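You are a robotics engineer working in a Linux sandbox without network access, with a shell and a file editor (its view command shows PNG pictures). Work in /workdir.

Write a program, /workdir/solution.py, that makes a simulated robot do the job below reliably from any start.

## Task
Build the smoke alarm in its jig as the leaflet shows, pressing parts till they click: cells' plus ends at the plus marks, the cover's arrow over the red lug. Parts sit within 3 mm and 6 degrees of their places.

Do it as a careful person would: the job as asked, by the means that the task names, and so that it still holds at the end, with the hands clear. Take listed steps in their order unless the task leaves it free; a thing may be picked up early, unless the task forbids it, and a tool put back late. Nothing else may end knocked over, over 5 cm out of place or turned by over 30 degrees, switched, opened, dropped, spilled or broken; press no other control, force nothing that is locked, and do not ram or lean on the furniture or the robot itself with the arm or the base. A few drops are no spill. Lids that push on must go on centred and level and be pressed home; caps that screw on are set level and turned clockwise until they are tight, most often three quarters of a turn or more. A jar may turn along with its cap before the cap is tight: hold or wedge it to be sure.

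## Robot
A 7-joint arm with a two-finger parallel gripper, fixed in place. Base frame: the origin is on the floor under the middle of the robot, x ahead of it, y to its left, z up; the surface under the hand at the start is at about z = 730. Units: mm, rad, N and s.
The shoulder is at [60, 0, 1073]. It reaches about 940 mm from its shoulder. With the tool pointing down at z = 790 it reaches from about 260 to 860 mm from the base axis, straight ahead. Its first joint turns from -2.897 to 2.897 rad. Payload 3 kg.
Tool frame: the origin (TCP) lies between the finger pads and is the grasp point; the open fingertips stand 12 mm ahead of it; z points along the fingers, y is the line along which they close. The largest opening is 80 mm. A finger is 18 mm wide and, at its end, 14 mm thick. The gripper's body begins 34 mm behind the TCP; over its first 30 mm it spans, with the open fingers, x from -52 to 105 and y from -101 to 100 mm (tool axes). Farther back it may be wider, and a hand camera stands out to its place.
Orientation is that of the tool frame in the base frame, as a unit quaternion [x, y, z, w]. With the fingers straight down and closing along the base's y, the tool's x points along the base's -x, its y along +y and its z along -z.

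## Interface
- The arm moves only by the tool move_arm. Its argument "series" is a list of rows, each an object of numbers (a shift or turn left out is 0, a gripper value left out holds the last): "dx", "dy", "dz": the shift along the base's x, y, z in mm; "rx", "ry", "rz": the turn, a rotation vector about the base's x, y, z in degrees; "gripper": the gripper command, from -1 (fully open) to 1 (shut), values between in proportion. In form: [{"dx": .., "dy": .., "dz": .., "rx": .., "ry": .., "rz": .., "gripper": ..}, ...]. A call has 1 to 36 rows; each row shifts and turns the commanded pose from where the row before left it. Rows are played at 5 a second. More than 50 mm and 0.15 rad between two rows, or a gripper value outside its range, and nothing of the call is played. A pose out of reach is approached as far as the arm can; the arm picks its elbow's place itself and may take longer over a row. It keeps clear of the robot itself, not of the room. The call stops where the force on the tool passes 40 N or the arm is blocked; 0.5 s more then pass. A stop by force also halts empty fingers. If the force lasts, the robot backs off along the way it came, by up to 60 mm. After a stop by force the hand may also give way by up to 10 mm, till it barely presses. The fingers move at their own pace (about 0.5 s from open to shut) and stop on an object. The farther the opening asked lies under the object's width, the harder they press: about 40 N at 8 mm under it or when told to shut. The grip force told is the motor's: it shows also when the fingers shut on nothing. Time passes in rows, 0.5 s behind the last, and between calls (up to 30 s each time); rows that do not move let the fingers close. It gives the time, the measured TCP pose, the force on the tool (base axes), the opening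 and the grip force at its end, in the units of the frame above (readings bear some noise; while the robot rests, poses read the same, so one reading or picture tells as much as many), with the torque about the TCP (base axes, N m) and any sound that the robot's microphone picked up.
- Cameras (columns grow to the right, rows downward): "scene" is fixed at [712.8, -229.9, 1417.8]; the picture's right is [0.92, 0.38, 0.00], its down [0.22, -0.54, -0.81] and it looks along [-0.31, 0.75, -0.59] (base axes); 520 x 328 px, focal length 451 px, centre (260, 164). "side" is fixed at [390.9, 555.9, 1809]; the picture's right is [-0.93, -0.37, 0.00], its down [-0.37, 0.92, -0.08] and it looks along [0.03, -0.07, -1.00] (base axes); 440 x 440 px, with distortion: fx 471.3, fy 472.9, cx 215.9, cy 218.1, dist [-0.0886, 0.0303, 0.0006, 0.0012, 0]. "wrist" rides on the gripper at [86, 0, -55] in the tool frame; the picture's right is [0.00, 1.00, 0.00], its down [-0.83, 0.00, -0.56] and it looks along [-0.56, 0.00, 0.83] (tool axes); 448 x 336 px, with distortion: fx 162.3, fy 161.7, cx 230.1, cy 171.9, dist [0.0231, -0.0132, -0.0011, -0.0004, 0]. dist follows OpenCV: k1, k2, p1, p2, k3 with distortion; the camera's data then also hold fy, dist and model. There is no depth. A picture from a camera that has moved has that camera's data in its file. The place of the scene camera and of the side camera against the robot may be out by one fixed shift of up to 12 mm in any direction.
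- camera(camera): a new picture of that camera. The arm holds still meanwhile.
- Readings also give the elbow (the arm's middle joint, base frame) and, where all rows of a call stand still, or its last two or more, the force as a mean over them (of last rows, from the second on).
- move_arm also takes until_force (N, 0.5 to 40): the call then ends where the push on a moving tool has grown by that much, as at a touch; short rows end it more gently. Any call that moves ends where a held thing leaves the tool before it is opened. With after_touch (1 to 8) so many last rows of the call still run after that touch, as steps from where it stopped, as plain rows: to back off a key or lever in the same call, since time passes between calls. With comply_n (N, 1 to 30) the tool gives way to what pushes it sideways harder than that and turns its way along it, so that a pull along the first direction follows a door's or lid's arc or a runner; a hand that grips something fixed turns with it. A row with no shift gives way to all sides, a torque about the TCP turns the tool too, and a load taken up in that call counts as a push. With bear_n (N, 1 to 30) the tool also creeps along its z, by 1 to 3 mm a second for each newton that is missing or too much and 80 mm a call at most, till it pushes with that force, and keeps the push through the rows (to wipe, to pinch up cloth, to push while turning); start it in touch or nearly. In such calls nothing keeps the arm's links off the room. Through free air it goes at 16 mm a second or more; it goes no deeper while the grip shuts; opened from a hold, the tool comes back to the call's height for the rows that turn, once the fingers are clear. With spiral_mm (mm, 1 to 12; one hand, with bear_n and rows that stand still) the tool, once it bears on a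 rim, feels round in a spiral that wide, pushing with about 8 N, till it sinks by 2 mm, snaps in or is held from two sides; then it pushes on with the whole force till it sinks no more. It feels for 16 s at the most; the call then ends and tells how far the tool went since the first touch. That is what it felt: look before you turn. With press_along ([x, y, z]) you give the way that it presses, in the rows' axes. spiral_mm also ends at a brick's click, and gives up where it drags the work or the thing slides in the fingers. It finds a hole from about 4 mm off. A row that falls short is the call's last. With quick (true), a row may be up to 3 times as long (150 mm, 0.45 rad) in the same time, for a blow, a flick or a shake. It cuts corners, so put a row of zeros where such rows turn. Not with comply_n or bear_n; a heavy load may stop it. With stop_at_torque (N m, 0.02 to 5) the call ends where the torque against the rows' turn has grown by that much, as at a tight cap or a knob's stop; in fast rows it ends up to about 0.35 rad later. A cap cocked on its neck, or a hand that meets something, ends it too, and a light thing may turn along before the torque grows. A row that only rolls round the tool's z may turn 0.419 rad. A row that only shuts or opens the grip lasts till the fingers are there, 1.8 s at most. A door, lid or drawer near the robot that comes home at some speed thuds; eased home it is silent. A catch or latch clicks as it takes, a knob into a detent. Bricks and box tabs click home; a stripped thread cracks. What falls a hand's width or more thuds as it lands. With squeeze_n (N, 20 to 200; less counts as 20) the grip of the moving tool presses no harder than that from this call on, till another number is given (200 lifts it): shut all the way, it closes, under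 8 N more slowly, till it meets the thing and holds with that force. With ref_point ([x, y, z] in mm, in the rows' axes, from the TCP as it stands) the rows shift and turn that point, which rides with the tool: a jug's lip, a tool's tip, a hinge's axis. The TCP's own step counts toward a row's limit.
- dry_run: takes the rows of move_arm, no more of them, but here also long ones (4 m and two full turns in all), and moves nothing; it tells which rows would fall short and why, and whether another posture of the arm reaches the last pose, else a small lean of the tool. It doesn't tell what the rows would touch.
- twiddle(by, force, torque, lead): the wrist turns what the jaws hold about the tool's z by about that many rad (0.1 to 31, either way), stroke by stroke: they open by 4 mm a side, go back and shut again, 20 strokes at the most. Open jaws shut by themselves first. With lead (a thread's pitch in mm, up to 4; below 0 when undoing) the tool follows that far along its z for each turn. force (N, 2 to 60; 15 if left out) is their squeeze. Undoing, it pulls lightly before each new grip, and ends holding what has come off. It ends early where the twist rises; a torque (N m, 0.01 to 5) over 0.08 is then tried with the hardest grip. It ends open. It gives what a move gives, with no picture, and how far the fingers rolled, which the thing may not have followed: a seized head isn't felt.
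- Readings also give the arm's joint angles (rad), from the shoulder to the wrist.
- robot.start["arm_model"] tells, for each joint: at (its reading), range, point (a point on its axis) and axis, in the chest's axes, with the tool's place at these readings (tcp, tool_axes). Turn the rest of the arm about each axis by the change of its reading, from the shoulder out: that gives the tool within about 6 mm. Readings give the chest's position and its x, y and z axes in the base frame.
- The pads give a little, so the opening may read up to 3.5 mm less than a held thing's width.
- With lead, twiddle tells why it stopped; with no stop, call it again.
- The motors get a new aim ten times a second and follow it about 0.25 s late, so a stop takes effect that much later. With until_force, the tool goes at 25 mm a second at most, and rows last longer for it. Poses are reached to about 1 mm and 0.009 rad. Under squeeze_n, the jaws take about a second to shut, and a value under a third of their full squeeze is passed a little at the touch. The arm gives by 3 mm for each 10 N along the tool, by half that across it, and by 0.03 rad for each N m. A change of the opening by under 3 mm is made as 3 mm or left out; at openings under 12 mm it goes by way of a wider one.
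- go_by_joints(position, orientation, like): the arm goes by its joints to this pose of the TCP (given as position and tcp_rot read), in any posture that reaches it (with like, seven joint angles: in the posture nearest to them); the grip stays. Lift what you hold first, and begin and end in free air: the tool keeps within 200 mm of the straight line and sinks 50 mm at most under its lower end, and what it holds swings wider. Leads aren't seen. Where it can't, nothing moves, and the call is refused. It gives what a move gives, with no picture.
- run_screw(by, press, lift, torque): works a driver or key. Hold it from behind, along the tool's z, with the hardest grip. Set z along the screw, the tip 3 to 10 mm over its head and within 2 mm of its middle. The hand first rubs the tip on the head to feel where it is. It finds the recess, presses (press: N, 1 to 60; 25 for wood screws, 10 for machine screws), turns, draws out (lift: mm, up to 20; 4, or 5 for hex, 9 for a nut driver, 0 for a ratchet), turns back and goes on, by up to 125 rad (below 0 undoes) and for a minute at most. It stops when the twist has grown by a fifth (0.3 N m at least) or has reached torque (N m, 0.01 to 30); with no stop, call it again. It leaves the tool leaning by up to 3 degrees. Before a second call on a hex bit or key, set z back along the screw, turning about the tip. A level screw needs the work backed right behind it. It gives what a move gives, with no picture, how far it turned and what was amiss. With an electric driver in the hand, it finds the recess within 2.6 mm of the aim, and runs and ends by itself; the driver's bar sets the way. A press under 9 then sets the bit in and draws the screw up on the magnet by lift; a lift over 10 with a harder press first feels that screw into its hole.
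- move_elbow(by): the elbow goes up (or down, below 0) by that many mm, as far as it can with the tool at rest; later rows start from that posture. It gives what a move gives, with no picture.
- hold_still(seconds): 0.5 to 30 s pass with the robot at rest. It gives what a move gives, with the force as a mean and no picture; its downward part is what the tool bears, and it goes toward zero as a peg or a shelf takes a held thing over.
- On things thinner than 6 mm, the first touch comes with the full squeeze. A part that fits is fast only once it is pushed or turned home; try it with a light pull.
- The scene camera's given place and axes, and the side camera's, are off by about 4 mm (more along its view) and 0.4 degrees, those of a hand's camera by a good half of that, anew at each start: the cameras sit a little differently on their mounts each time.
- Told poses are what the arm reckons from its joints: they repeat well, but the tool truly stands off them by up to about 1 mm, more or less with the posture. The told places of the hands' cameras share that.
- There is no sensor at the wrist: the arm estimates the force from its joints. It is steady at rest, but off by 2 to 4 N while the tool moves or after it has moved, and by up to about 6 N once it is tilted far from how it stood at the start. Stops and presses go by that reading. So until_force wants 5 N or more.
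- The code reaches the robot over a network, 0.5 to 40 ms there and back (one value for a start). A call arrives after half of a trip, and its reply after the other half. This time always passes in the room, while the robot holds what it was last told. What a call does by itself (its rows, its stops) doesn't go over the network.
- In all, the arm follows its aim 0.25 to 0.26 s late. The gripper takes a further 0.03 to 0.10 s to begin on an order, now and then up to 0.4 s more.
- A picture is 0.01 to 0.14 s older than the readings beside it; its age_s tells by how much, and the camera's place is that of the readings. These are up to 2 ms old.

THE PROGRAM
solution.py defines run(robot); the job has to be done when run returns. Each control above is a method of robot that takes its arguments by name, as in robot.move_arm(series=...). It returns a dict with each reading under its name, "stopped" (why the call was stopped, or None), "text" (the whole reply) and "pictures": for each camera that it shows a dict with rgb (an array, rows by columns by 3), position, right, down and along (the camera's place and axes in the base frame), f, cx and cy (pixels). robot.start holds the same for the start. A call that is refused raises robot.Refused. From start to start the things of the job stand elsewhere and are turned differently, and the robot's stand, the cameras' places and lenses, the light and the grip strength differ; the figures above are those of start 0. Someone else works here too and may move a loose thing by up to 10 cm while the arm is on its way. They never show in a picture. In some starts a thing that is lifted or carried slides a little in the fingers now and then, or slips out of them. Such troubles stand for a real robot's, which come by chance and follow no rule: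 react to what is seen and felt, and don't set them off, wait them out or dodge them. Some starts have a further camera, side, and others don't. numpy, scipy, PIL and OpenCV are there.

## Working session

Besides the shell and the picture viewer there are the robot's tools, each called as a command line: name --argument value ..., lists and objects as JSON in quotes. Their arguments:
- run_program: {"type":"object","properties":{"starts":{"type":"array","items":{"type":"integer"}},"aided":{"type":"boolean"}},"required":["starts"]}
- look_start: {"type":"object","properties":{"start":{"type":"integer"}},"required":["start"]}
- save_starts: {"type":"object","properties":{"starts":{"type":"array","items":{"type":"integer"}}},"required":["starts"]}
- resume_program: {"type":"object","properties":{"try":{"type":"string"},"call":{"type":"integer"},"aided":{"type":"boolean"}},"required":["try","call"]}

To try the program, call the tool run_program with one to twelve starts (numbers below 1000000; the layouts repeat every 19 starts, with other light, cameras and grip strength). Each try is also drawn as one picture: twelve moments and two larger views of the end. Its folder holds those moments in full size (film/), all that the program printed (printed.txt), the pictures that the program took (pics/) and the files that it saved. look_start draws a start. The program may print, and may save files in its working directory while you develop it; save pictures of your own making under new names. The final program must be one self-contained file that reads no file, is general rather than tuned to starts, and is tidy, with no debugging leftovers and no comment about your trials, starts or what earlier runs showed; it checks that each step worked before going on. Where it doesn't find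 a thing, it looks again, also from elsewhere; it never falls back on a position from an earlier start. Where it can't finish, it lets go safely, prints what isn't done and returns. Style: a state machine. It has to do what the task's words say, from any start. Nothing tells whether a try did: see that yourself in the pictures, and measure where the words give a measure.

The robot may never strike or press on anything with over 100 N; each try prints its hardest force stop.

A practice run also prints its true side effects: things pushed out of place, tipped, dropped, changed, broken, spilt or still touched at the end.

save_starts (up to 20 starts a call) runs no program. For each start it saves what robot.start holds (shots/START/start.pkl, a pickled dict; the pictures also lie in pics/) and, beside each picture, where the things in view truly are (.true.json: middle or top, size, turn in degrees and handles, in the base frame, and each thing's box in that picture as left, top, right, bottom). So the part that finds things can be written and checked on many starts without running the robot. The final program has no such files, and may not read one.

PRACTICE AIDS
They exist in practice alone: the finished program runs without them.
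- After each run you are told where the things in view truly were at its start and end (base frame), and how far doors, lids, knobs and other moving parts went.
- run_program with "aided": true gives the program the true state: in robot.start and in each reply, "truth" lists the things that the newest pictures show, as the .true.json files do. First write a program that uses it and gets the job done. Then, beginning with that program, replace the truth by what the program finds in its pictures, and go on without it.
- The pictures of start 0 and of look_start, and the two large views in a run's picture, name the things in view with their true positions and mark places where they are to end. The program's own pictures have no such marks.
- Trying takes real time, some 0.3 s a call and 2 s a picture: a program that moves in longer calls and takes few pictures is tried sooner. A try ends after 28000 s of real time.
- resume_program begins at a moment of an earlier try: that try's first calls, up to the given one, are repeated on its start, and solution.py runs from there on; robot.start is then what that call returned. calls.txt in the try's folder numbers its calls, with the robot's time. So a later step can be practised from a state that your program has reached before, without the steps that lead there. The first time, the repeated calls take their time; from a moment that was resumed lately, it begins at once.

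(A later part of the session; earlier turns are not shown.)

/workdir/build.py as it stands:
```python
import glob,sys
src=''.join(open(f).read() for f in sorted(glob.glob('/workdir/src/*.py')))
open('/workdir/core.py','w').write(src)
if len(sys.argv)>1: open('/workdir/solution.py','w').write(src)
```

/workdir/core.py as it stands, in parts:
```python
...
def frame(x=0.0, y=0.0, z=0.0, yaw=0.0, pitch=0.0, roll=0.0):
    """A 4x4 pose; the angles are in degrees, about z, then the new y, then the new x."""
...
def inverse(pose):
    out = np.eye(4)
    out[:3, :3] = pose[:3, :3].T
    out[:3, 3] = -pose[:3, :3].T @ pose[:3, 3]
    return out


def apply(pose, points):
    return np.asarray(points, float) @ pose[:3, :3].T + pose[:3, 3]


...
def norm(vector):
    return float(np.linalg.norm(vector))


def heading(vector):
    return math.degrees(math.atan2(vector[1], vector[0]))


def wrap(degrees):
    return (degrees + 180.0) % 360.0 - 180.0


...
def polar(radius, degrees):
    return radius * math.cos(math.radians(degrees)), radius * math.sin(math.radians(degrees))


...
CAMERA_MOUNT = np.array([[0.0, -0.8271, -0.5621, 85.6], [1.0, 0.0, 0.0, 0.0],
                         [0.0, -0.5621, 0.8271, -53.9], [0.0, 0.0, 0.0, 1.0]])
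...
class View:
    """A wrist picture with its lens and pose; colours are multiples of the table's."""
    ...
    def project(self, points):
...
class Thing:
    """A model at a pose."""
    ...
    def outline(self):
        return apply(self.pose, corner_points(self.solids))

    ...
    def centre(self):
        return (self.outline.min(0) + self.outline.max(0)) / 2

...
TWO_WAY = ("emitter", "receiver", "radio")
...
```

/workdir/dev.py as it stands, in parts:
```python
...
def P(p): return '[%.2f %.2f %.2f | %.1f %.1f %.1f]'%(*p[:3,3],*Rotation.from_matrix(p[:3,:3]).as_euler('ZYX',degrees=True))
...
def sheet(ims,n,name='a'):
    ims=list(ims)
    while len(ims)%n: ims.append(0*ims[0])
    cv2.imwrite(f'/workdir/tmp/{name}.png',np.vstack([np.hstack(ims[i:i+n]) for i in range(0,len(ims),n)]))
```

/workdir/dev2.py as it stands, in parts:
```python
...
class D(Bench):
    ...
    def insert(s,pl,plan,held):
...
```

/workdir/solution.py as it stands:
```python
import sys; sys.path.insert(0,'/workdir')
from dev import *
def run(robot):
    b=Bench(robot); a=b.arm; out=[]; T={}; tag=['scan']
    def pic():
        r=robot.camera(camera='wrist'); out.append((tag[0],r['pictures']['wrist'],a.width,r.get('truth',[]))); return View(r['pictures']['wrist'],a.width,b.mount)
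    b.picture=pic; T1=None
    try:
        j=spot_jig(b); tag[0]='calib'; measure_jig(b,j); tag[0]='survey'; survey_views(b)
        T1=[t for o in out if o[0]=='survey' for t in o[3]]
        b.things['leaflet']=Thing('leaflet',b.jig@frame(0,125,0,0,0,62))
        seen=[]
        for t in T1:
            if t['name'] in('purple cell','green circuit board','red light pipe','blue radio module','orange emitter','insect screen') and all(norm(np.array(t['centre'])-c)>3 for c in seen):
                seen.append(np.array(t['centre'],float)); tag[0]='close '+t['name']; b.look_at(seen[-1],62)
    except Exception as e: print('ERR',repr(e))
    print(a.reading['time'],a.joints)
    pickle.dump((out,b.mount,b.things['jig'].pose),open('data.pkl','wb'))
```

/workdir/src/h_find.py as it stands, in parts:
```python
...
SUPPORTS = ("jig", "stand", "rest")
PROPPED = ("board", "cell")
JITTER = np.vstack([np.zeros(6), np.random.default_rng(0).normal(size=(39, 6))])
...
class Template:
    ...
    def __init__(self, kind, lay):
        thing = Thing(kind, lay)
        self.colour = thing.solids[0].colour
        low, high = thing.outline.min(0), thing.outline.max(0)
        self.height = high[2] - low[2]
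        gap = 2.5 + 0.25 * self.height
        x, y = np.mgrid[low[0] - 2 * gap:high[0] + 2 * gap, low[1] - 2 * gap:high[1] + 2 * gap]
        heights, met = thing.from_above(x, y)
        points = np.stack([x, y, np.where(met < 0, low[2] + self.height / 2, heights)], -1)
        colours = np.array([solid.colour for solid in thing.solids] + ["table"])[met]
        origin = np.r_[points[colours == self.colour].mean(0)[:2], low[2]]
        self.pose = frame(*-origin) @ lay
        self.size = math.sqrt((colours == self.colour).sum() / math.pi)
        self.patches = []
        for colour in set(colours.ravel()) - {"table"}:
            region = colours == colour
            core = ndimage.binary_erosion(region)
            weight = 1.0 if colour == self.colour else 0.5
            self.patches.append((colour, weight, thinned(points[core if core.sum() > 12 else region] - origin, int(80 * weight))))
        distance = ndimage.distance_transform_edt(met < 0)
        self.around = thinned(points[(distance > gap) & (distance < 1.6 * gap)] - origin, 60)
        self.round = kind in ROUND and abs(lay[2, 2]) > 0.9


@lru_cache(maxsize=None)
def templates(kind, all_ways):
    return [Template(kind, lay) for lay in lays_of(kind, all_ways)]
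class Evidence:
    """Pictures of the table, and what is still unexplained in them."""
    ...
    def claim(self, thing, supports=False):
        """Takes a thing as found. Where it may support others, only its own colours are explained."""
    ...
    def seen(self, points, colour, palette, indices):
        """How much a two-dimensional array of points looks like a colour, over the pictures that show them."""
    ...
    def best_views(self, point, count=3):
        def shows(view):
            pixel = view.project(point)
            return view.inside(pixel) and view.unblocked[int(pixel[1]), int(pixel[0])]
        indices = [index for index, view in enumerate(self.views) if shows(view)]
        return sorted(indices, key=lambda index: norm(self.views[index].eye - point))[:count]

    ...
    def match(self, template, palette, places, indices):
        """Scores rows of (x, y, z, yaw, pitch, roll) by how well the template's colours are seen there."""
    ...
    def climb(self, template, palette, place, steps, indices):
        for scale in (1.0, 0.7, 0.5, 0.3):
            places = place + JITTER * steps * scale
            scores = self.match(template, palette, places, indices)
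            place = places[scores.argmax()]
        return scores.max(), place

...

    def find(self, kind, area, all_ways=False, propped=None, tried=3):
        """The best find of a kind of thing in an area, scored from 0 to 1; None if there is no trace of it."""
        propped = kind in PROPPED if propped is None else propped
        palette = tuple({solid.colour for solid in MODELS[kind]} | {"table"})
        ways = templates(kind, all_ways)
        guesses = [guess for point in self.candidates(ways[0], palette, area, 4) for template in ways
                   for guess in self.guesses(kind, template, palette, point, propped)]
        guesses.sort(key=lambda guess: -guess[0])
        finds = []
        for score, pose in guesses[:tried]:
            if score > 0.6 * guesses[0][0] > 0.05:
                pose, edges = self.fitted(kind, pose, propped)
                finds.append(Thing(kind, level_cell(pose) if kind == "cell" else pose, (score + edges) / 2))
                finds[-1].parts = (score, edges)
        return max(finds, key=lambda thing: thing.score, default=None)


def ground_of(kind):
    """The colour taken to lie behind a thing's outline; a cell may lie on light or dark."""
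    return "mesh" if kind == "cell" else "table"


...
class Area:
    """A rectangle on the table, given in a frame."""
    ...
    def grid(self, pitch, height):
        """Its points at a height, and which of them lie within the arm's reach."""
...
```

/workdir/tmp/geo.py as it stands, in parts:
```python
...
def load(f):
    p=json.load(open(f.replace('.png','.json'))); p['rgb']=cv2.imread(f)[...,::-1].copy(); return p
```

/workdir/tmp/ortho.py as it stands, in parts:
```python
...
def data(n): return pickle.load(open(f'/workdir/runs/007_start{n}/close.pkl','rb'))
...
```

run_program --starts '[32,33,34,35,36,37]' --aided true

```text
start 32: the program ran to its end; ended at 88 s after 63 calls; force stops 0; side effects: none; picture: runs/025_start32/film.png
truly, at the start (base frame, mm): alarm shell middle [303.0, 657.0, 738.0], turned 132.0 degrees; green circuit board middle [192.0, 578.0, 750.0], turned -50.0 degrees; insect screen middle [287.0, 488.0, 743.0], turned -144.0 degrees; black sensor chamber middle [321.0, 364.0, 735.0], turned -135.0 degrees; orange emitter middle [646.0, 156.0, 734.0], turned 9.0 degrees; purple receiver middle [355.0, 277.0, 734.0], turned 1.0 degrees; brass horn middle [556.0, 520.0, 738.0], turned -153.0 degrees; blue radio module middle [502.0, 564.0, 736.0], turned 6.0 degrees; red light pipe middle [396.0, 264.0, 736.0], turned 68.0 degrees; grey chamber lid middle [779.0, 316.0, 736.0], turned 73.0 degrees; purple cell middle [112.0, 571.0, 737.0], turned 173.0 degrees; purple cell middle [242.0, 431.0, 737.0], turned 54.0 degrees; alarm cover middle [629.0, 345.0, 752.0], turned 131.0 degrees; teal test button middle [603.0, 115.0, 736.0], turned 168.0 degrees; yellow dust cap middle [505.0, 203.0, 744.0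], turned 138.0 degrees
truly, at the end (base frame, mm): alarm shell middle [303.0, 657.0, 738.0], turned 132.0 degrees; green circuit board middle [192.0, 578.0, 750.0], turned -50.0 degrees; insect screen middle [287.0, 488.0, 743.0], turned -144.0 degrees; black sensor chamber middle [321.0, 364.0, 735.0], turned -135.0 degrees; orange emitter middle [646.0, 156.0, 734.0], turned 9.0 degrees; purple receiver middle [355.0, 277.0, 734.0], turned 1.0 degrees; brass horn middle [556.0, 520.0, 738.0], turned -153.0 degrees; blue radio module middle [502.0, 564.0, 736.0], turned 6.0 degrees; red light pipe middle [396.0, 264.0, 736.0], turned 68.0 degrees; grey chamber lid middle [779.0, 316.0, 736.0], turned 73.0 degrees; purple cell middle [112.0, 571.0, 737.0], turned 173.0 degrees; purple cell middle [242.0, 431.0, 737.0], turned 54.0 degrees; alarm cover middle [629.0, 345.0, 752.0], turned 131.0 degrees; teal test button middle [603.0, 115.0, 736.0], turned 168.0 degrees; yellow dust cap middle [505.0, 203.0, 744.0], turned 138.0 degrees; leaflet middle [621.0, 635.0, 863.0], turned -45.0 degrees
87.8 [ 1.066  0.415  0.145  2.368 -0.169  0.372 -0.597]

start 33: the program ran to its end; ended at 89 s after 63 calls; force stops 0; side effects: none; picture: runs/025_start33/film.png
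truly, at the start (base frame, mm): alarm shell middle [246.0, 726.0, 738.0], turned -48.0 degrees; green circuit board middle [128.0, 647.0, 748.0], turned -58.0 degrees; insect screen middle [572.0, 174.0, 743.0], turned -116.0 degrees; black sensor chamber middle [392.0, 645.0, 735.0], turned 124.0 degrees; orange emitter middle [233.0, 570.0, 734.0], turned -44.0 degrees; purple receiver middle [528.0, 106.0, 734.0], turned -106.0 degrees; brass horn middle [286.0, 456.0, 738.0], turned 139.0 degrees; blue radio module middle [69.0, 569.0, 736.0], turned -40.0 degrees; red light pipe middle [454.0, 303.0, 736.0], turned -88.0 degrees; grey chamber lid middle [331.0, 353.0, 736.0], turned 83.0 degrees; purple cell middle [32.0, 548.0, 737.0], turned 144.0 degrees; purple cell middle [219.0, 493.0, 737.0], turned 32.0 degrees; alarm cover middle [561.0, 397.0, 752.0], turned -30.0 degrees; teal test button middle [526.0, 210.0, 736.0], turned -40.0 degrees; yellow dust cap middle [692.0, 318.0, 744.0], turned 54.0 degrees
truly, at the end (base frame, mm): alarm shell middle [246.0, 726.0, 738.0], turned -48.0 degrees; green circuit board middle [128.0, 647.0, 748.0], turned -58.0 degrees; insect screen middle [572.0, 174.0, 743.0], turned -116.0 degrees; black sensor chamber middle [392.0, 645.0, 735.0], turned 124.0 degrees; orange emitter middle [233.0, 570.0, 734.0], turned -44.0 degrees; purple receiver middle [528.0, 106.0, 734.0], turned -106.0 degrees; brass horn middle [211.0, 413.0, 738.0], turned 148.0 degrees; blue radio module middle [69.0, 569.0, 736.0], turned -40.0 degrees; red light pipe middle [454.0, 303.0, 736.0], turned -88.0 degrees; grey chamber lid middle [331.0, 353.0, 736.0], turned 83.0 degrees; purple cell middle [32.0, 548.0, 737.0], turned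 144.0 degrees; purple cell middle [219.0, 493.0, 737.0], turned 32.0 degrees; alarm cover middle [561.0, 397.0, 752.0], turned -30.0 degrees; teal test button middle [526.0, 210.0, 736.0], turned -40.0 degrees; yellow dust cap middle [692.0, 318.0, 744.0], turned 54.0 degrees; leaflet middle [575.0, 670.0, 863.0], turned -45.0 degrees
88.8 [ 1.403  0.524 -0.152  2.166  0.173  0.463  0.124]

start 34: the program ran to its end; ended at 85 s after 63 calls; force stops 0; side effects: none; picture: runs/025_start34/film.png
truly, at the start (base frame, mm): alarm shell middle [332.0, 630.0, 738.0], turned 160.0 degrees; green circuit board middle [403.0, 447.0, 745.0], turned -145.0 degrees; insect screen middle [480.0, 233.0, 743.0], turned -51.0 degrees; black sensor chamber middle [397.0, 293.0, 735.0], turned -174.0 degrees; orange emitter middle [787.0, 211.0, 734.0], turned 43.0 degrees; purple receiver middle [509.0, 181.0, 734.0], turned -19.0 degrees; brass horn middle [486.0, 519.0, 738.0], turned 51.0 degrees; blue radio module middle [421.0, 198.0, 736.0], turned 69.0 degrees; red light pipe middle [685.0, 390.0, 736.0], turned 55.0 degrees; grey chamber lid middle [635.0, 71.0, 736.0], turned 156.0 degrees; purple cell middle [172.0, 494.0, 737.0], turned -169.0 degrees; purple cell middle [260.0, 361.0, 737.0], turned 131.0 degrees; alarm cover middle [711.0, 277.0, 752.0], turned -44.0 degrees; teal test button middle [689.0, 148.0, 736.0], turned 47.0 degrees; yellow dust cap middle [579.0, 123.0, 744.0], turned -41.0 degrees; blue plug middle [723.0, -40.0, 737.0], turned 45.0 degrees
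truly, at the end (base frame, mm): alarm shell middle [332.0, 630.0, 738.0], turned 160.0 degrees; green circuit board middle [403.0, 447.0, 745.0], turned -145.0 degrees; insect screen middle [480.0, 233.0, 743.0], turned -51.0 degrees; black sensor chamber middle [397.0, 293.0, 735.0], turned -174.0 degrees; orange emitter middle [787.0, 211.0, 734.0], turned 43.0 degrees; purple receiver middle [509.0, 181.0, 734.0], turned -19.0 degrees; brass horn middle [486.0, 519.0, 738.0], turned 51.0 degrees; red light pipe middle [685.0, 390.0, 736.0], turned 55.0 degrees; grey chamber lid middle [635.0, 71.0, 736.0], turned 156.0 degrees; purple cell middle [172.0, 494.0, 737.0], turned -169.0 degrees; purple cell middle [260.0, 361.0, 737.0], turned 131.0 degrees; alarm cover middle [711.0, 277.0, 752.0], turned -44.0 degrees; teal test button middle [689.0, 148.0, 736.0], turned 47.0 degrees; yellow dust cap middle [579.0, 123.0, 744.0], turned -41.0 degrees; leaflet middle [692.0, 565.0, 863.0], turned -45.0 degrees
85.0 [ 0.742  0.347  0.246  2.517 -0.293  0.297  0.456]

start 35: the program ran to its end; ended at 83 s after 63 calls; force stops 0; side effects: none; picture: runs/025_start35/film.png
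truly, at the start (base frame, mm): alarm shell middle [308.0, 691.0, 738.0], turned -138.0 degrees; green circuit board middle [137.0, 595.0, 748.0], turned -46.0 degrees; insect screen middle [337.0, 325.0, 743.0], turned 154.0 degrees; black sensor chamber middle [240.0, 532.0, 735.0], turned -48.0 degrees; orange emitter middle [500.0, 355.0, 734.0], turned -111.0 degrees; purple receiver middle [431.0, 144.0, 734.0], turned -68.0 degrees; brass horn middle [131.0, 467.0, 738.0], turned 10.0 degrees; blue radio module middle [233.0, 383.0, 736.0], turned -118.0 degrees; red light pipe middle [254.0, 312.0, 736.0], turned 133.0 degrees; grey chamber lid middle [432.0, 314.0, 736.0], turned -41.0 degrees; purple cell middle [20.0, 536.0, 737.0], turned 174.0 degrees; purple cell middle [189.0, 452.0, 737.0], turned 24.0 degrees; alarm cover middle [576.0, 225.0, 752.0], turned 139.0 degrees; teal test button middle [435.0, 195.0, 736.0], turned 30.0 degrees; yellow dust cap middle [485.0, 97.0, 744.0], turned 57.0 degrees
truly, at the end (base frame, mm): alarm shell middle [308.0, 691.0, 738.0], turned -138.0 degrees; green circuit board middle [137.0, 595.0, 748.0], turned -46.0 degrees; insect screen middle [337.0, 325.0, 743.0], turned 154.0 degrees; black sensor chamber middle [240.0, 532.0, 735.0], turned -48.0 degrees; orange emitter middle [500.0, 355.0, 734.0], turned -111.0 degrees; purple receiver middle [431.0, 144.0, 734.0], turned -68.0 degrees; brass horn middle [131.0, 467.0, 738.0], turned 10.0 degrees; blue radio module middle [233.0, 383.0, 736.0], turned -118.0 degrees; red light pipe middle [254.0, 312.0, 736.0], turned 133.0 degrees; grey chamber lid middle [432.0, 314.0, 736.0], turned -41.0 degrees; purple cell middle [20.0, 536.0, 737.0], turned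 174.0 degrees; purple cell middle [189.0, 452.0, 737.0], turned 24.0 degrees; alarm cover middle [576.0, 225.0, 752.0], turned 139.0 degrees; teal test button middle [435.0, 195.0, 736.0], turned 30.0 degrees; yellow dust cap middle [485.0, 97.0, 744.0], turned 57.0 degrees; leaflet middle [634.0, 544.0, 863.0], turned -42.0 degrees
82.9 [ 1.503  0.445 -0.202  2.325  0.227  0.391  0.082]

start 36: the program ran to its end; ended at 87 s after 63 calls; force stops 0; side effects: none; picture: runs/025_start36/film.png
truly, at the start (base frame, mm): alarm shell middle [260.0, 707.0, 738.0], turned -120.0 degrees; green circuit board middle [183.0, 591.0, 750.0], turned -45.0 degrees; insect screen middle [420.0, 605.0, 743.0], turned -125.0 degrees; black sensor chamber middle [283.0, 392.0, 735.0], turned 76.0 degrees; orange emitter middle [176.0, 504.0, 734.0], turned -12.0 degrees; purple receiver middle [307.0, 459.0, 734.0], turned 132.0 degrees; brass horn middle [372.0, 640.0, 738.0], turned 81.0 degrees; blue radio module middle [85.0, 620.0, 736.0], turned 128.0 degrees; red light pipe middle [363.0, 243.0, 736.0], turned -170.0 degrees; grey chamber lid middle [499.0, 263.0, 736.0], turned -95.0 degrees; purple cell middle [240.0, 480.0, 737.0], turned -73.0 degrees; purple cell middle [211.0, 428.0, 737.0], turned 132.0 degrees; alarm cover middle [601.0, 346.0, 752.0], turned -144.0 degrees; teal test button middle [417.0, 358.0, 736.0], turned -69.0 degrees; yellow dust cap middle [326.0, 319.0, 744.0], turned 56.0 degrees
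truly, at the end (base frame, mm): alarm shell middle [260.0, 707.0, 738.0], turned -120.0 degrees; green circuit board middle [183.0, 591.0, 750.0], turned -45.0 degrees; insect screen middle [420.0, 605.0, 743.0], turned -125.0 degrees; black sensor chamber middle [283.0, 392.0, 735.0], turned 76.0 degrees; orange emitter middle [176.0, 504.0, 734.0], turned -12.0 degrees; purple receiver middle [307.0, 459.0, 734.0], turned 132.0 degrees; brass horn middle [372.0, 640.0, 738.0], turned 81.0 degrees; blue radio module middle [85.0, 620.0, 736.0], turned 128.0 degrees; red light pipe middle [363.0, 243.0, 736.0], turned -170.0 degrees; grey chamber lid middle [499.0, 263.0, 736.0], turned -95.0 degrees; purple cell middle [240.0, 480.0, 737.0], turned -73.0 degrees; purple cell middle [211.0, 428.0, 737.0], turned 132.0 degrees; alarm cover middle [601.0, 346.0, 752.0], turned -144.0 degrees; teal test button middle [417.0, 358.0, 736.0], turned -69.0 degrees; yellow dust cap middle [326.0, 319.0, 744.0], turned 56.0 degrees; leaflet middle [569.0, 686.0, 863.0], turned -45.0 degrees
86.8 [ 1.292  0.38  -0.105  2.438  0.115  0.326  0.642]

start 37: the program ran to its end; ended at 82 s after 63 calls; force stops 0; side effects: none; picture: runs/025_start37/film.png
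truly, at the start (base frame, mm): alarm shell middle [404.0, 656.0, 738.0], turned -46.0 degrees; green circuit board middle [386.0, 444.0, 739.0], turned -28.0 degrees; insect screen middle [451.0, 234.0, 743.0], turned -135.0 degrees; black sensor chamber middle [516.0, 608.0, 735.0], turned -124.0 degrees; orange emitter middle [479.0, 566.0, 734.0], turned 108.0 degrees; purple receiver middle [479.0, 275.0, 734.0], turned -99.0 degrees; brass horn middle [524.0, 241.0, 738.0], turned -140.0 degrees; blue radio module middle [419.0, 306.0, 736.0], turned -75.0 degrees; red light pipe middle [554.0, 292.0, 736.0], turned 94.0 degrees; grey chamber lid middle [609.0, 239.0, 736.0], turned -57.0 degrees; purple cell middle [287.0, 486.0, 740.0], turned 16.0 degrees; purple cell middle [315.0, 385.0, 737.0], turned 41.0 degrees; alarm cover middle [733.0, 295.0, 752.0], turned -43.0 degrees; teal test button middle [759.0, 102.0, 736.0], turned -163.0 degrees; yellow dust cap middle [695.0, 149.0, 744.0], turned 156.0 degrees; blue plug middle [758.0, -4.0, 737.0], turned 45.0 degrees
truly, at the end (base frame, mm): alarm shell middle [404.0, 656.0, 738.0], turned -46.0 degrees; green circuit board middle [386.0, 444.0, 739.0], turned -28.0 degrees; insect screen middle [451.0, 234.0, 743.0], turned -135.0 degrees; black sensor chamber middle [516.0, 608.0, 735.0], turned -124.0 degrees; orange emitter middle [479.0, 566.0, 734.0], turned 108.0 degrees; purple receiver middle [479.0, 275.0, 734.0], turned -99.0 degrees; brass horn middle [524.0, 241.0, 738.0], turned -140.0 degrees; blue radio module middle [419.0, 306.0, 736.0], turned -75.0 degrees; red light pipe middle [554.0, 292.0, 736.0], turned 94.0 degrees; grey chamber lid middle [609.0, 239.0, 736.0],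 turned -57.0 degrees; purple cell middle [287.0, 486.0, 740.0], turned 16.0 degrees; purple cell middle [315.0, 385.0, 737.0], turned 41.0 degrees; alarm cover middle [733.0, 295.0, 752.0], turned -43.0 degrees; teal test button middle [759.0, 102.0, 736.0], turned -163.0 degrees; yellow dust cap middle [695.0, 149.0, 744.0], turned 156.0 degrees; leaflet middle [727.0, 600.0, 863.0], turned -45.0 degrees
82.1 [ 0.686  0.436  0.257  2.349 -0.291  0.384  0.206]
```

```bash
cd /workdir
cat > tmp/ds.py <<'E'
import sys; sys.path.insert(0,'/workdir')
from dev import *
PATHS={int(p.split('start')[1].split('/')[0]):p for p in glob.glob('/workdir/runs/02[345]_start*/data.pkl')}
def dataset(n):
    out,mount,jig=pickle.load(open(PATHS[n],'rb')); V={}; T=[]
    for t,p,w,tr in out:
        v=View(p,w,mount); v.truth=tr; V.setdefault(t,[]).append(v)
        if t=='survey':
            for u in tr:
                if all(u['name']!=o['name'] or norm(np.array(u['centre'])-o['centre'])>2 for o in T): T.append(u)
    return V,jig,T
def rgb(v): return np.clip(v.image[...,::-1]*150,0,255).astype(np.uint8)
if __name__=='__main__':
    ims=[]
    for n in sorted(PATHS):
        V,jig,T=dataset(n); L=[t for t in T if t['name']=='leaflet']
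        print(n,P(jig),len(V['scan']),(V['survey'][0].mount-CAMERA_MOUNT)[:3,3].round(1),L and (apply(inverse(jig),L[0]['centre']).round(1),round(L[0]['yaw']-heading(jig[:3,0]),1)),len(T))
        if n in(29,35): ims+=[rgb(v)[:290] for v in V['survey']]
    sheet(ims,4)
E
cd tmp; python3 ds.py
```

```text
1 [516.43 389.58 730.40 | -45.0 0.0 0.0] 1 [-0.8  0.   1.4] (array([-82.7, 230.5, 132.6]), -5.0) 17
19 [446.16 530.88 730.60 | -45.0 0.0 0.0] 1 [-2.2 -0.4 -3.1] (array([-2.000e-01,  2.475e+02,  1.324e+02]), 0.0) 17
21 [445.45 530.58 729.90 | -45.1 0.0 0.0] 1 [ 0.4 -0.4  1.2] (array([-2.000e-01,  2.482e+02,  1.331e+02]), 0.1) 17
22 [552.54 494.57 729.80 | -45.0 0.0 0.0] 1 [ 0.5 -2.   1.1] (array([ -1.4, 248.1, 133.2]), 0.0) 17
23 [480.09 495.60 730.00 | -45.1 0.0 0.0] 1 [-2.   0.8  0.1] (array([ 63.7, 245.7, 133. ]), -0.9) 17
24 [482.40 493.91 729.20 | -45.2 0.0 0.0] 1 [-0.3 -0.6 -2. ] (array([ -2.6, 248.7, 133.8]), 0.2) 17
25 [540.20 9.18 730.00 | -90.0 0.0 0.0] 1 [ 1.6  0.4 -0.1] (array([ -0.6, 248.8, 133. ]), -0.0) 17
26 [516.88 529.45 730.00 | -45.0 0.0 0.0] 1 [-0.7 -0.2  1. ] (array([-21.4, 239.5, 133. ]), -0.0) 17
27 [482.01 353.59 730.10 | -45.1 0.0 0.0] 1 [ 2.1  0.7 -3.7] (array([-17.7, 240.7, 132.9]), -1.9) 17
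28 [374.92 459.14 730.10 | -44.9 0.0 0.0] 1 [ 2.1 -0.5 -1.9] (array([ -8.8, 225.5, 132.9]), -2.1) 17
29 [447.07 458.58 729.20 | -45.0 0.0 0.0] 1 [ 1.5  0.7 -2.7] (array([ 11.5, 245.6, 133.8]), -2.0) 17
30 [480.57 493.93 730.80 | -45.5 0.0 0.0] 1 [-2.8  1.2 -0.3] (array([ -2.6, 249.9, 132.2]), 0.5) 17
31 [409.26 495.40 729.90 | -45.0 0.0 0.0] 1 [-2.  -2.1 -3.9] (array([  0.8, 249.1, 133.1]), -0.0) 17
32 [444.32 460.08 730.30 | -44.9 0.0 0.0] 1 [-1.5  0.9 -1.3] (array([  1.8, 248.6, 132.7]), -0.1) 17
33 [410.06 495.52 730.00 | -45.0 0.0 0.0] 1 [-3.6  0.7 -1.5] (array([ -6.6, 240. , 133. ]), -0.0) 17
34 [516.80 388.63 730.30 | -45.0 0.0 0.0] 1 [-1.5  1.  -1.9] (array([ -0.9, 248.6, 132.7]), 0.0) 17
35 [373.97 458.25 729.60 | -45.2 0.0 0.0] 1 [-2.  -2.3 -2.8] (array([122.5, 244.9, 133.4]), 3.2) 17
36 [410.73 494.63 729.90 | -44.9 0.0 0.0] 1 [-1.   0.5 -0.3] (array([-23. , 247.3, 133.1]), -0.1) 17
37 [550.94 423.06 730.10 | -45.0 0.0 0.0] 1 [ 2.  -2.4 -0.6] (array([ -0.6, 249.6, 132.9]), 0.0) 17
```

View /workdir/tmp/a.png

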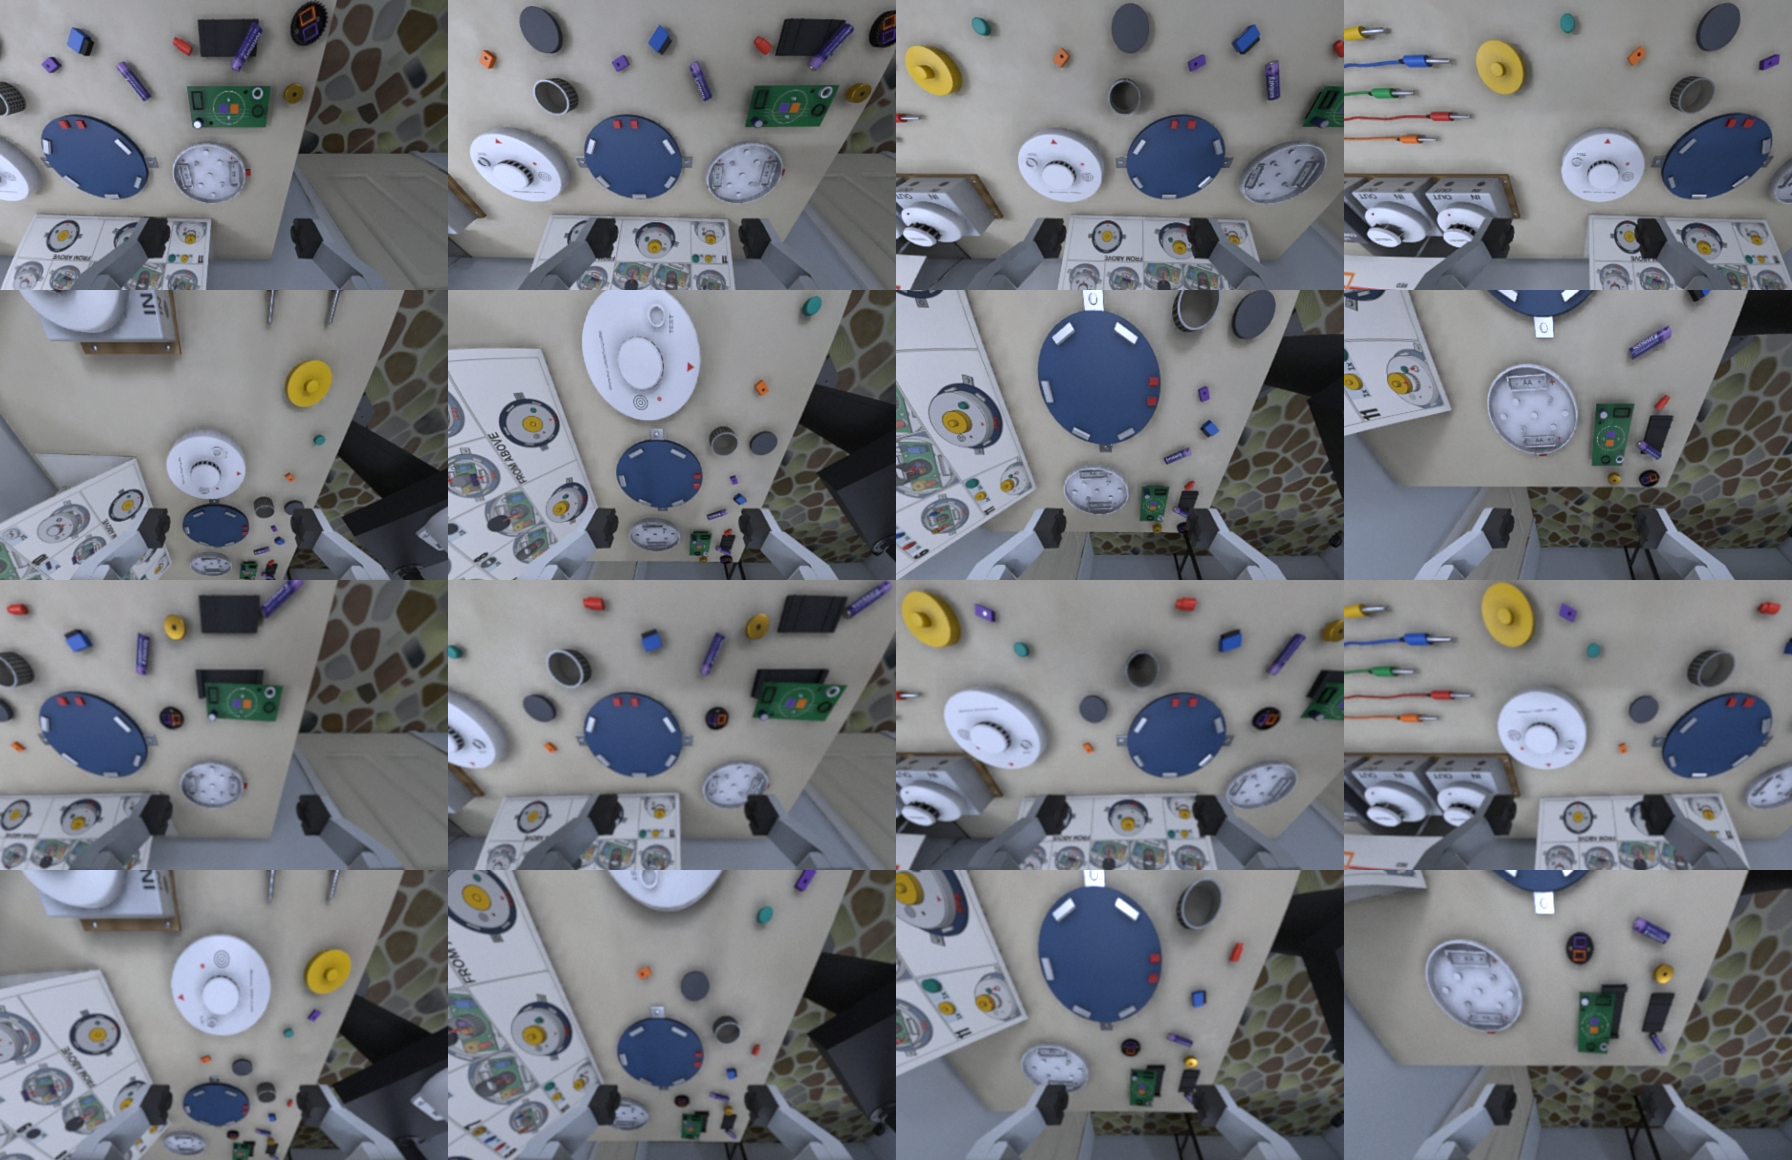

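```bash
cd /workdir
python3 - <<'E'
import re
p='/workdir/src/h_find.py'; s=open(p).read()
s=s.replace('''@lru_cache(maxsize=None)
def templates(''','''class SheetTemplate:
    """The lower part of the leaflet's white margin, and points just outside it."""
    colour = "paper"
    pose = frame(roll=62)

    def __init__(self):
        def margin(inset):
            return [(x, inset, 0) for x in np.linspace(-195, 195, 30)] + [
                (side * (210 - 1.5 * inset), y, 0) for side in (-1, 1) for y in np.linspace(10, 90, 10)]
        self.patches = [("paper", 1.0, apply(self.pose, margin(6)))]
        self.around = apply(self.pose, margin(-6))


@lru_cache(maxsize=None)
def templates(''')
s=s.replace('''

def ground_of(kind):''','''
    def find_leaflet(self, jig):
        """The leaflet, which leans somewhere behind the jig."""
        template, palette, indices = SheetTemplate(), ("paper", "table"), range(len(self.views))
        places = np.array([(*apply(jig, (x, y, 0)), heading(jig[:3, 0]) + turn, 0, 0)
                           for x in range(-200, 201, 40) for y in range(100, 221, 8) for turn in range(-9, 10, 3)])
        place = places[self.match(template, palette, places, indices).argmax()]
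        for spread in (15, 5):
            score, place = self.climb(template, palette, place, np.array([spread, spread, 0, 1, 0, 0]), indices)
        return Thing("leaflet", frame(*place) @ template.pose, score)


def ground_of(kind):''')
open(p,'w').write(s)
E
python3 build.py; cat > tmp/t6.py <<'E'
from ds import *
import time
from multiprocessing import Pool
ORDER=['cover','shell','board','stand','rest','cap','chamber','screen','lid','horn','cell','cell','radio','emitter','receiver','pipe','button']
def err(t,T):
    c=[u for u in T if u['name']==TN.get(t.kind)]
    if not c: return None
    u=min(c,key=lambda u:norm(np.array(u['centre'])-t.centre)); d=norm((np.array(u['centre'])-t.centre)[:2])
    if t.kind in('cover','shell','board','chamber'): a=wrap(heading(t.pose[:3,0])-u['yaw'])
    elif t.kind in('cell','pipe'): a=wrap(heading(t.pose[:3,2])-u['yaw'])
    elif t.kind in TWO_WAY: a=wrap(heading(t.pose[:3,2])-u['yaw']-180)
    else: a=0
    return d,a
def one(n):
    V,jig,T=dataset(n); t0=time.time(); E=Evidence(V['survey'],jig[2,3]); E.claim(Thing('jig',jig),True)
    L=E.find_leaflet(jig); E.claim(L); u=[t for t in T if t['name']=='leaflet'][0]
    s='%d L %.2f %s %.1f|'%(n,L.score,apply(inverse(jig),L.centre-u['centre']+jig[:3,3])[:2].round(),heading(L.pose[:3,0])-u['yaw']); out={'leaflet':L}
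    R=[]
    for k in ORDER:
        t=E.find(k,Area(jig,(-420,520),(-260,200)))
        if t is None: s+=' %s NONE'%k; continue
        E.claim(t,k in SUPPORTS); e=err(t,T); out[k+'2'*(k in out)]=t; R.append((k,t.parts,e))
        if e is None: s+=' %s %.2f %s'%(k[:2],t.score,apply(inverse(jig),t.centre)[:2].round().astype(int))
        elif e[0]>4 or abs(e[1])>8 or t.score<.5: s+=' %s(%.2f %.2f d%.0f a%.0f)'%(k,*t.parts,*e)
    pickle.dump({k:(t.kind,t.pose,t.score) for k,t in out.items()},open(f'/workdir/tmp/found{n}.pkl','wb'))
    return s+' t%.0f'%(time.time()-t0),R
if __name__=='__main__':
    A={}
    with Pool(2) as p:
        for s,R in p.imap(one,[int(x) for x in sys.argv[1:]] or sorted(PATHS)):
            print(s)
            for k,pp,e in R: A.setdefault(k,[]).append(pp)
    print(' '.join('%s %.2f/%.2f'%(k,*np.median(v,0)) for k,v in A.items()))
E
cd tmp && export OMP_NUM_THREADS=1 OPENBLAS_NUM_THREADS=1 && time python3 t6.py
```

```text
1 L 0.59 [ -1. -23.] 0.6| shell(0.55 0.86 d5 a1) st 0.57 [-257 -182] re 0.47 [ 103 -257] chamber(0.14 0.14 d123 a-9) radio(0.86 0.74 d801 a56) t4
19 L 0.59 [  2. -21.] 0.0| shell(0.69 0.75 d7 a0) st 0.53 [-257 -180] re 0.53 [ 282 -271] chamber(0.30 0.23 d239 a127) cell(0.67 0.43 d8 a3) radio(0.86 0.75 d372 a28) emitter(0.76 0.57 d3 a-48) receiver(0.78 0.47 d3 a117) t4
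21 L 0.59 [  1. -23.] 0.3| shell(0.70 0.85 d4 a-0) st 0.58 [-257 -180] re 0.54 [ 285 -269] chamber(0.17 0.17 d372 a-102) radio(0.86 0.77 d382 a-179) emitter(0.78 0.60 d3 a-26) receiver(0.88 0.49 d2 a22) t4
22 L 0.60 [  2. -22.] 0.0| shell(0.72 0.87 d7 a-0) st 0.52 [-229 -181] re 0.42 [ 131 -257] chamber(0.34 0.26 d173 a-116) radio(0.86 0.76 d282 a101) emitter(0.62 0.45 d5 a-16) receiver(0.84 0.46 d3 a-115) t4
23 L 0.60 [  1. -22.] 0.5| shell(0.71 0.83 d6 a0) st 0.55 [-257 -180] re 0.49 [ 266 -271] chamber(0.38 0.19 d82 a72) cell(0.62 0.60 d3 a9) radio(0.86 0.74 d270 a63) emitter(0.75 0.46 d2 a150) receiver(0.76 0.54 d2 a-102) t4
24 L 0.62 [  3. -23.] -0.1| board(0.52 0.91 d4 a-0) st 0.86 [-244 -100] re 0.52 [-261 -181] chamber(0.23 0.13 d293 a-153) radio(0.86 0.76 d773 a13) receiver(0.70 0.40 d1 a151) t4
25 L 0.61 [ -2. -22.] -0.5| st 0.74 [-245 -100] re 0.88 [-245 -180] chamber(0.18 0.21 d254 a-92) radio(0.86 0.76 d477 a167) receiver(0.82 0.36 d3 a-83) t4
26 L 0.61 [  1. -22.] 0.2| shell(0.71 0.86 d6 a0) st 0.85 [-244 -100] re 0.86 [-245 -180] chamber(0.24 0.16 d263 a-37) radio(0.86 0.74 d635 a-84) receiver(0.83 0.52 d5 a-116) t4
27 L 0.63 [  3. -22.] 0.5| shell(0.72 0.83 d6 a-0) st 0.85 [-245 -100] re 0.88 [-245 -181] chamber(0.23 0.21 d323 a128) radio(0.86 0.78 d413 a-88) t4
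28 L 0.60 [  2. -22.] -0.4| st 0.87 [-244 -100] re 0.64 [-236 -180] chamber(0.24 0.13 d420 a127) radio(0.86 0.75 d633 a-46) emitter(0.78 0.59 d4 a91) receiver(0.84 0.44 d2 a127) t4
29 L 0.62 [  2. -21.] 0.2| shell(0.59 0.83 d7 a1) st 0.49 [-257 -179] re 0.44 [ -86 -274] chamber(0.16 0.23 d65 a-1) radio(0.85 0.76 d519 a87) receiver(0.87 0.39 d3 a19) t4
30 L 0.58 [  2. -23.] -0.2| shell(0.70 0.81 d5 a-0) st 0.54 [-260 -102] re 0.50 [-249 -182] chamber(0.16 0.22 d202 a52) radio(0.86 0.74 d560 a122) t4
31 L 0.59 [  2. -23.] 0.3| shell(0.74 0.80 d6 a1) st 0.53 [-257 -180] re 0.66 [-260  -99] chamber(0.24 0.11 d329 a-173) radio(0.86 0.73 d379 a40) emitter(0.65 0.58 d272 a112) receiver(0.82 0.50 d3 a-45) t4
32 L 0.60 [ -2. -22.] -0.0| shell(0.55 0.87 d6 a1) st 0.54 [-257 -179] re 0.45 [ 141 -257] chamber(0.17 0.26 d404 a-156) radio(0.86 0.77 d559 a174) receiver(0.88 0.29 d5 a179) t4
33 L 0.61 [ -3. -22.] -0.2| shell(0.72 0.85 d6 a0) st 0.62 [-257 -180] re 0.60 [-225  -99] chamber(0.24 0.10 d533 a62) radio(0.85 0.76 d750 a-140) emitter(0.84 0.48 d2 a-136) receiver(0.75 0.42 d4 a-74) t4
34 L 0.60 [  3. -22.] 0.3| shell(0.45 0.72 d4 a-46) st 0.87 [-245 -100] re 0.89 [-245 -180] chamber(0.20 0.12 d172 a127) radio(0.85 0.74 d391 a111) emitter(0.59 0.49 d1 a137) receiver(0.87 0.49 d4 a-161) pipe(0.85 0.88 d2 a-180) t4
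35 L 0.61 [  4. -24.] -0.6| shell(0.50 0.74 d6 a1) st 0.54 [-257 -181] re 0.55 [ 256 -257] chamber(0.18 0.18 d143 a-47) radio(0.86 0.74 d501 a-62) emitter(0.73 0.64 d3 a-69) receiver(0.82 0.53 d4 a-112) t4
36 L 0.61 [  2. -22.] 0.4| shell(0.59 0.85 d4 a1) st 0.54 [-257 -179] re 0.50 [ 277 -271] chamber(0.19 0.16 d114 a11) radio(0.86 0.74 d775 a52) receiver(0.86 0.55 d4 a48) t4
37 L 0.61 [  1. -23.] 0.1| shell(0.71 0.85 d4 a1) st 0.88 [-244 -100] re 0.84 [-244 -180] chamber(0.16 0.11 d469 a61) radio(0.86 0.76 d467 a-105) receiver(0.81 0.42 d2 a-81) t4
cover 0.43/0.90 shell 0.70/0.85 board 0.51/0.85 stand 0.69/0.45 rest 0.70/0.44 cap 0.86/0.93 chamber 0.20/0.17 screen 0.64/0.46 lid 0.87/0.97 horn 0.55/0.94 cell 0.66/0.74 radio 0.86/0.75 emitter 0.58/0.83 receiver 0.82/0.49 pipe 0.86/0.91 button 0.87/0.96
real	0m41.570s
user	1m17.832s
sys	0m0.262s
```

```bash
cd /workdir && python3 - <<'E'
p='/workdir/src/h_find.py'; s=open(p).read()
s=s.replace('''    def find_leaflet(self, jig):''','''    def table_top(self, jig):
        """The part of the table around the jig on which things may lie."""
        points = Area(jig, (-520, 560), (-330, 200)).grid(5, self.table)[0]
        bare = self.seen(points, "table", ("table",), range(len(self.views))) > 0.7
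        labels, count = ndimage.label(ndimage.binary_opening(bare, iterations=1))
        large = np.isin(labels, 1 + np.flatnonzero(np.bincount(labels.ravel())[1:] > 200))
        flat = apply(inverse(jig), points[large if large.any() else ...]).reshape(-1, 3)
        return Area(jig, *zip(flat.min(0)[:2] - 5, flat.max(0)[:2] + 5))

    def find_leaflet(self, jig):''')
open(p,'w').write(s)
E
python3 build.py; cat > tmp/t7.py <<'E'
from ds import *
def draw(im,v,t,col=(0,0,255),s=1):
    for p in v.project(t.outline): 
        if 0<p[0]<448 and 0<p[1]<336: cv2.circle(im,tuple(np.rint((p+.5)*s).astype(int)),0,col,-1)
if __name__=='__main__':
  ims=[]
  for n in sorted(PATHS):
    V,jig,T=dataset(n); E=Evidence(V['survey'],jig[2,3]); A=E.table_top(jig); F=pickle.load(open(f'found{n}.pkl','rb'))
    print(n,np.round(A.x),np.round(A.y),apply(inverse(jig),Thing(*F['radio']).centre).round(),end=' | ')
    if n==29:
        for i in(0,3,5,6):
            v=V['survey'][i]; im=rgb(v).copy()
            for k in('leaflet','radio'): draw(im,v,Thing(*F[k]))
            ims.append(im[:290])
  sheet(ims,4)
E
cd tmp; python3 t7.py
```

```text
1 [-525.  560.] [-260.  200.] [ 456. -156.   10.] | 19 [-525.  560.] [-255.  200.] [ 455. -156.   10.] | 21 [-525.  560.] [-250.  200.] [ 455. -157.   10.] | 22 [-525.  560.] [-250.  200.] [ 456. -157.   10.] | 23 [-525.  560.] [-270.  200.] [ 455. -156.   10.] | 24 [-525.  560.] [-260.  200.] [ 456. -157.   10.] | 25 [-525.  560.] [-260.  200.] [ 456. -157.   10.] | 26 [-525.  560.] [-250.  200.] [ 456. -157.   10.] | 27 [-525.  560.] [-265.  200.] [ 456. -157.   10.] | 28 [-525.  560.] [-265.  200.] [ 456. -157.   10.] | 29 [-525.  560.] [-270.  200.] [ 456. -157.   10.] | 30 [-525.  560.] [-250.  200.] [ 454. -155.   10.] | 31 [-525.  560.] [-260.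  200.] [ 456. -157.   10.] | 32 [-525.  560.] [-265.  200.] [ 456. -157.   10.] | 33 [-525.  560.] [-260.  200.] [ 456. -157.   10.] | 34 [-525.  560.] [-250.  200.] [ 456. -157.   10.] | 35 [-525.  560.] [-265.  200.] [ 455. -155.   10.] | 36 [-525.  560.] [-275.  200.] [ 456. -157.   10.] | 37 [-525.  560.] [-255.  200.] [ 456. -157.   10.] | 
```

View /workdir/tmp/a.png

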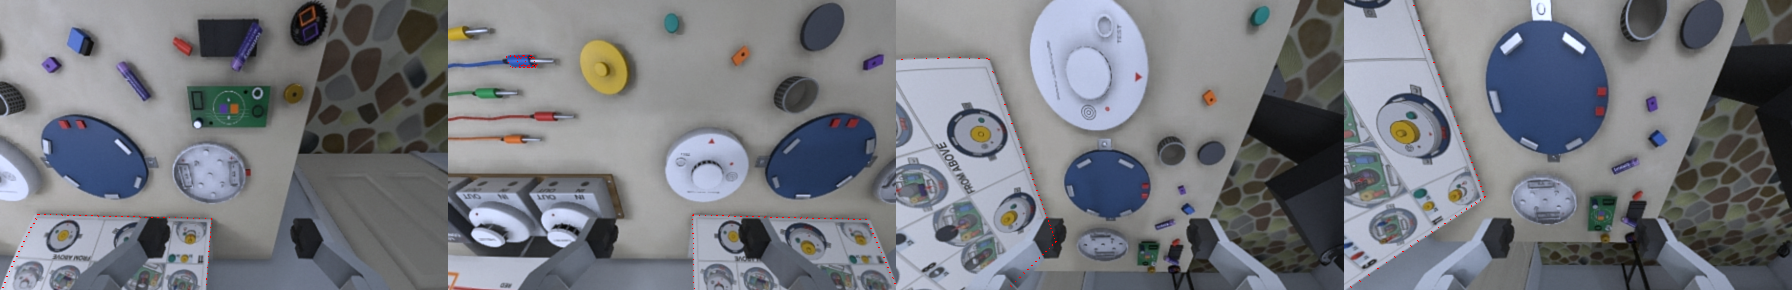

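```bash
cd /workdir && python3 - <<'E'
p='/workdir/src/h_find.py'; s=open(p).read()
a=s.index('        labels, count = ndimage.label(ndimage.binary_opening(bare'); b=s.index('    def find_leaflet')
s=s[:a]+'''        labels = ndimage.label(ndimage.binary_opening(bare))[0]
        large = np.isin(labels, 1 + np.flatnonzero(np.bincount(labels.ravel())[1:] > 200))
        flat = np.ma.array(apply(inverse(jig), points), mask=np.repeat(~large[..., None], 3, -1))
        return Area(jig, *((np.ma.median(flat[..., k].min(k)) - 5, flat[..., k].max() + 5) for k in (0, 1)))

'''+s[b:]
s=s.replace('''        self.round = kind''','''        self.round = kind''')
s=s.replace('''    def find(self, kind, area''','''    def attached(self, thing, palette):
        """How much of a small thing's colour goes on beyond it, as a plug's lead does."""
        radius = np.linalg.norm(thing.outline[:, :2] - thing.centre[:2], axis=1).max()
        rings = [[(*(thing.centre[:2] + polar(radius + gap, a)), self.table + 4) for a in range(0, 360, 4)] for gap in (14, 20, 26)]
        return self.seen(np.array(rings), thing.solids[0].colour, palette, self.best_views(thing.centre, 2)).max(1).min()

    def find(self, kind, area''')
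s=s.replace('''                finds[-1].parts = (score, edges)
''','''                finds[-1].parts = (score, edges)
                if kind in SMALL:
                    finds[-1].score -= 0.6 * self.attached(finds[-1], palette)
''')
s=s.replace('''PROPPED = (''','''SMALL = ("emitter", "receiver", "radio", "pipe", "button", "horn")
PROPPED = (''')
s=s.replace("tried=3","tried=5")
open(p,'w').write(s)
p='/workdir/tmp/t6.py'; s=open(p).read()
s=s.replace("Area(jig,(-420,520),(-260,200))","A").replace("    R=[]\n","    R=[]; A=E.table_top(jig); s='%d %d %d'%(n,A.x[0],A.y[0])\n")
s=s.replace("elif e[0]>4 or abs(e[1])>8 or t.score<.5","elif e[0]>(8 if k=='shell' else 5) or (abs(e[1])>10 and k not in('emitter','receiver')) or t.score<.5")
open(p,'w').write(s)
E
python3 build.py; cd tmp && export OMP_NUM_THREADS=1 OPENBLAS_NUM_THREADS=1 && python3 t6.py
```

```text
1 -374 -239 st 0.54 [-229 -182] re 0.30 [-304 -180] chamber(0.15 0.16 d489 a80) screen(0.49 0.24 d95 a0) t5
19 -400 -244 board(0.31 0.30 d17 a178) st 0.53 [-257 -180] re 0.52 [ 275 -257] chamber(0.29 0.65 d413 a164) cell(0.65 0.41 d8 a12) t5
21 -374 -244 st 0.58 [-257 -180] re 0.55 [ 280 -257] t4
22 -375 -239 st 0.52 [-257 -180] re 0.41 [-261 -103] radio(0.84 0.76 d4 a101) t4
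23 -374 -244 st 0.55 [-257 -180] re 0.50 [ 263 -257] chamber(0.38 0.18 d82 a-156) t5
24 -374 -239 st 0.86 [-244 -100] re 0.52 [-261 -181] t4
25 -375 -244 st 0.57 [-257 -181] re 0.56 [-260  -99] chamber(0.35 0.24 d47 a-115) cell(0.49 0.63 d6 a-3) radio(0.78 0.67 d6 a167) t5
26 -375 -244 st 0.85 [-244 -100] re 0.86 [-245 -180] chamber(0.24 0.16 d263 a-31) t5
27 -375 -244 st 0.85 [-245 -100] re 0.88 [-245 -181] chamber(0.25 0.16 d274 a-64) t4
28 -369 -245 st 0.87 [-244 -100] re 0.64 [-236 -180] chamber(0.24 0.12 d419 a142) t5
29 -375 -240 st 0.47 [-232 -180] re 0.39 [  37 -257] chamber(0.18 0.25 d15 a6) t4
30 -375 -239 st 0.53 [-259 -103] re 0.49 [ 261 -253] chamber(0.38 0.15 d112 a162) t5
31 -375 -244 st 0.52 [-257 -181] re 0.66 [-260  -99] chamber(0.24 0.11 d328 a-159) t5
32 -394 -242 st 0.54 [-257 -179] re 0.54 [-401 -240] chamber(0.23 0.11 d309 a-56) t5
33 -375 -240 st 0.74 [-244 -100] re 0.80 [-245 -180] t4
34 -375 -245 shell(0.44 0.71 d6 a128) st 0.87 [-245 -100] re 0.89 [-245 -180] chamber(0.16 0.19 d105 a173) screen(0.59 0.27 d110 a0) t5
35 -402 -245 st 0.53 [-257 -181] re 0.47 [ 268 -266] chamber(0.22 0.18 d89 a-73) screen(0.64 0.35 d3 a0) t5
36 -375 -245 st 0.54 [-257 -179] re 0.56 [ 269 -257] chamber(0.16 0.21 d252 a169) screen(0.36 0.31 d627 a0) t5
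37 -375 -244 st 0.88 [-244 -100] re 0.84 [-244 -180] chamber(0.10 0.17 d396 a-101) screen(0.50 0.15 d74 a0) t5
cover 0.44/0.90 shell 0.70/0.85 board 0.51/0.85 stand 0.68/0.42 rest 0.64/0.46 cap 0.86/0.93 chamber 0.24/0.18 screen 0.64/0.44 lid 0.87/0.97 horn 0.55/0.94 cell 0.65/0.74 radio 0.75/0.87 emitter 0.58/0.85 receiver 0.59/0.82 pipe 0.86/0.91 button 0.88/0.96
```

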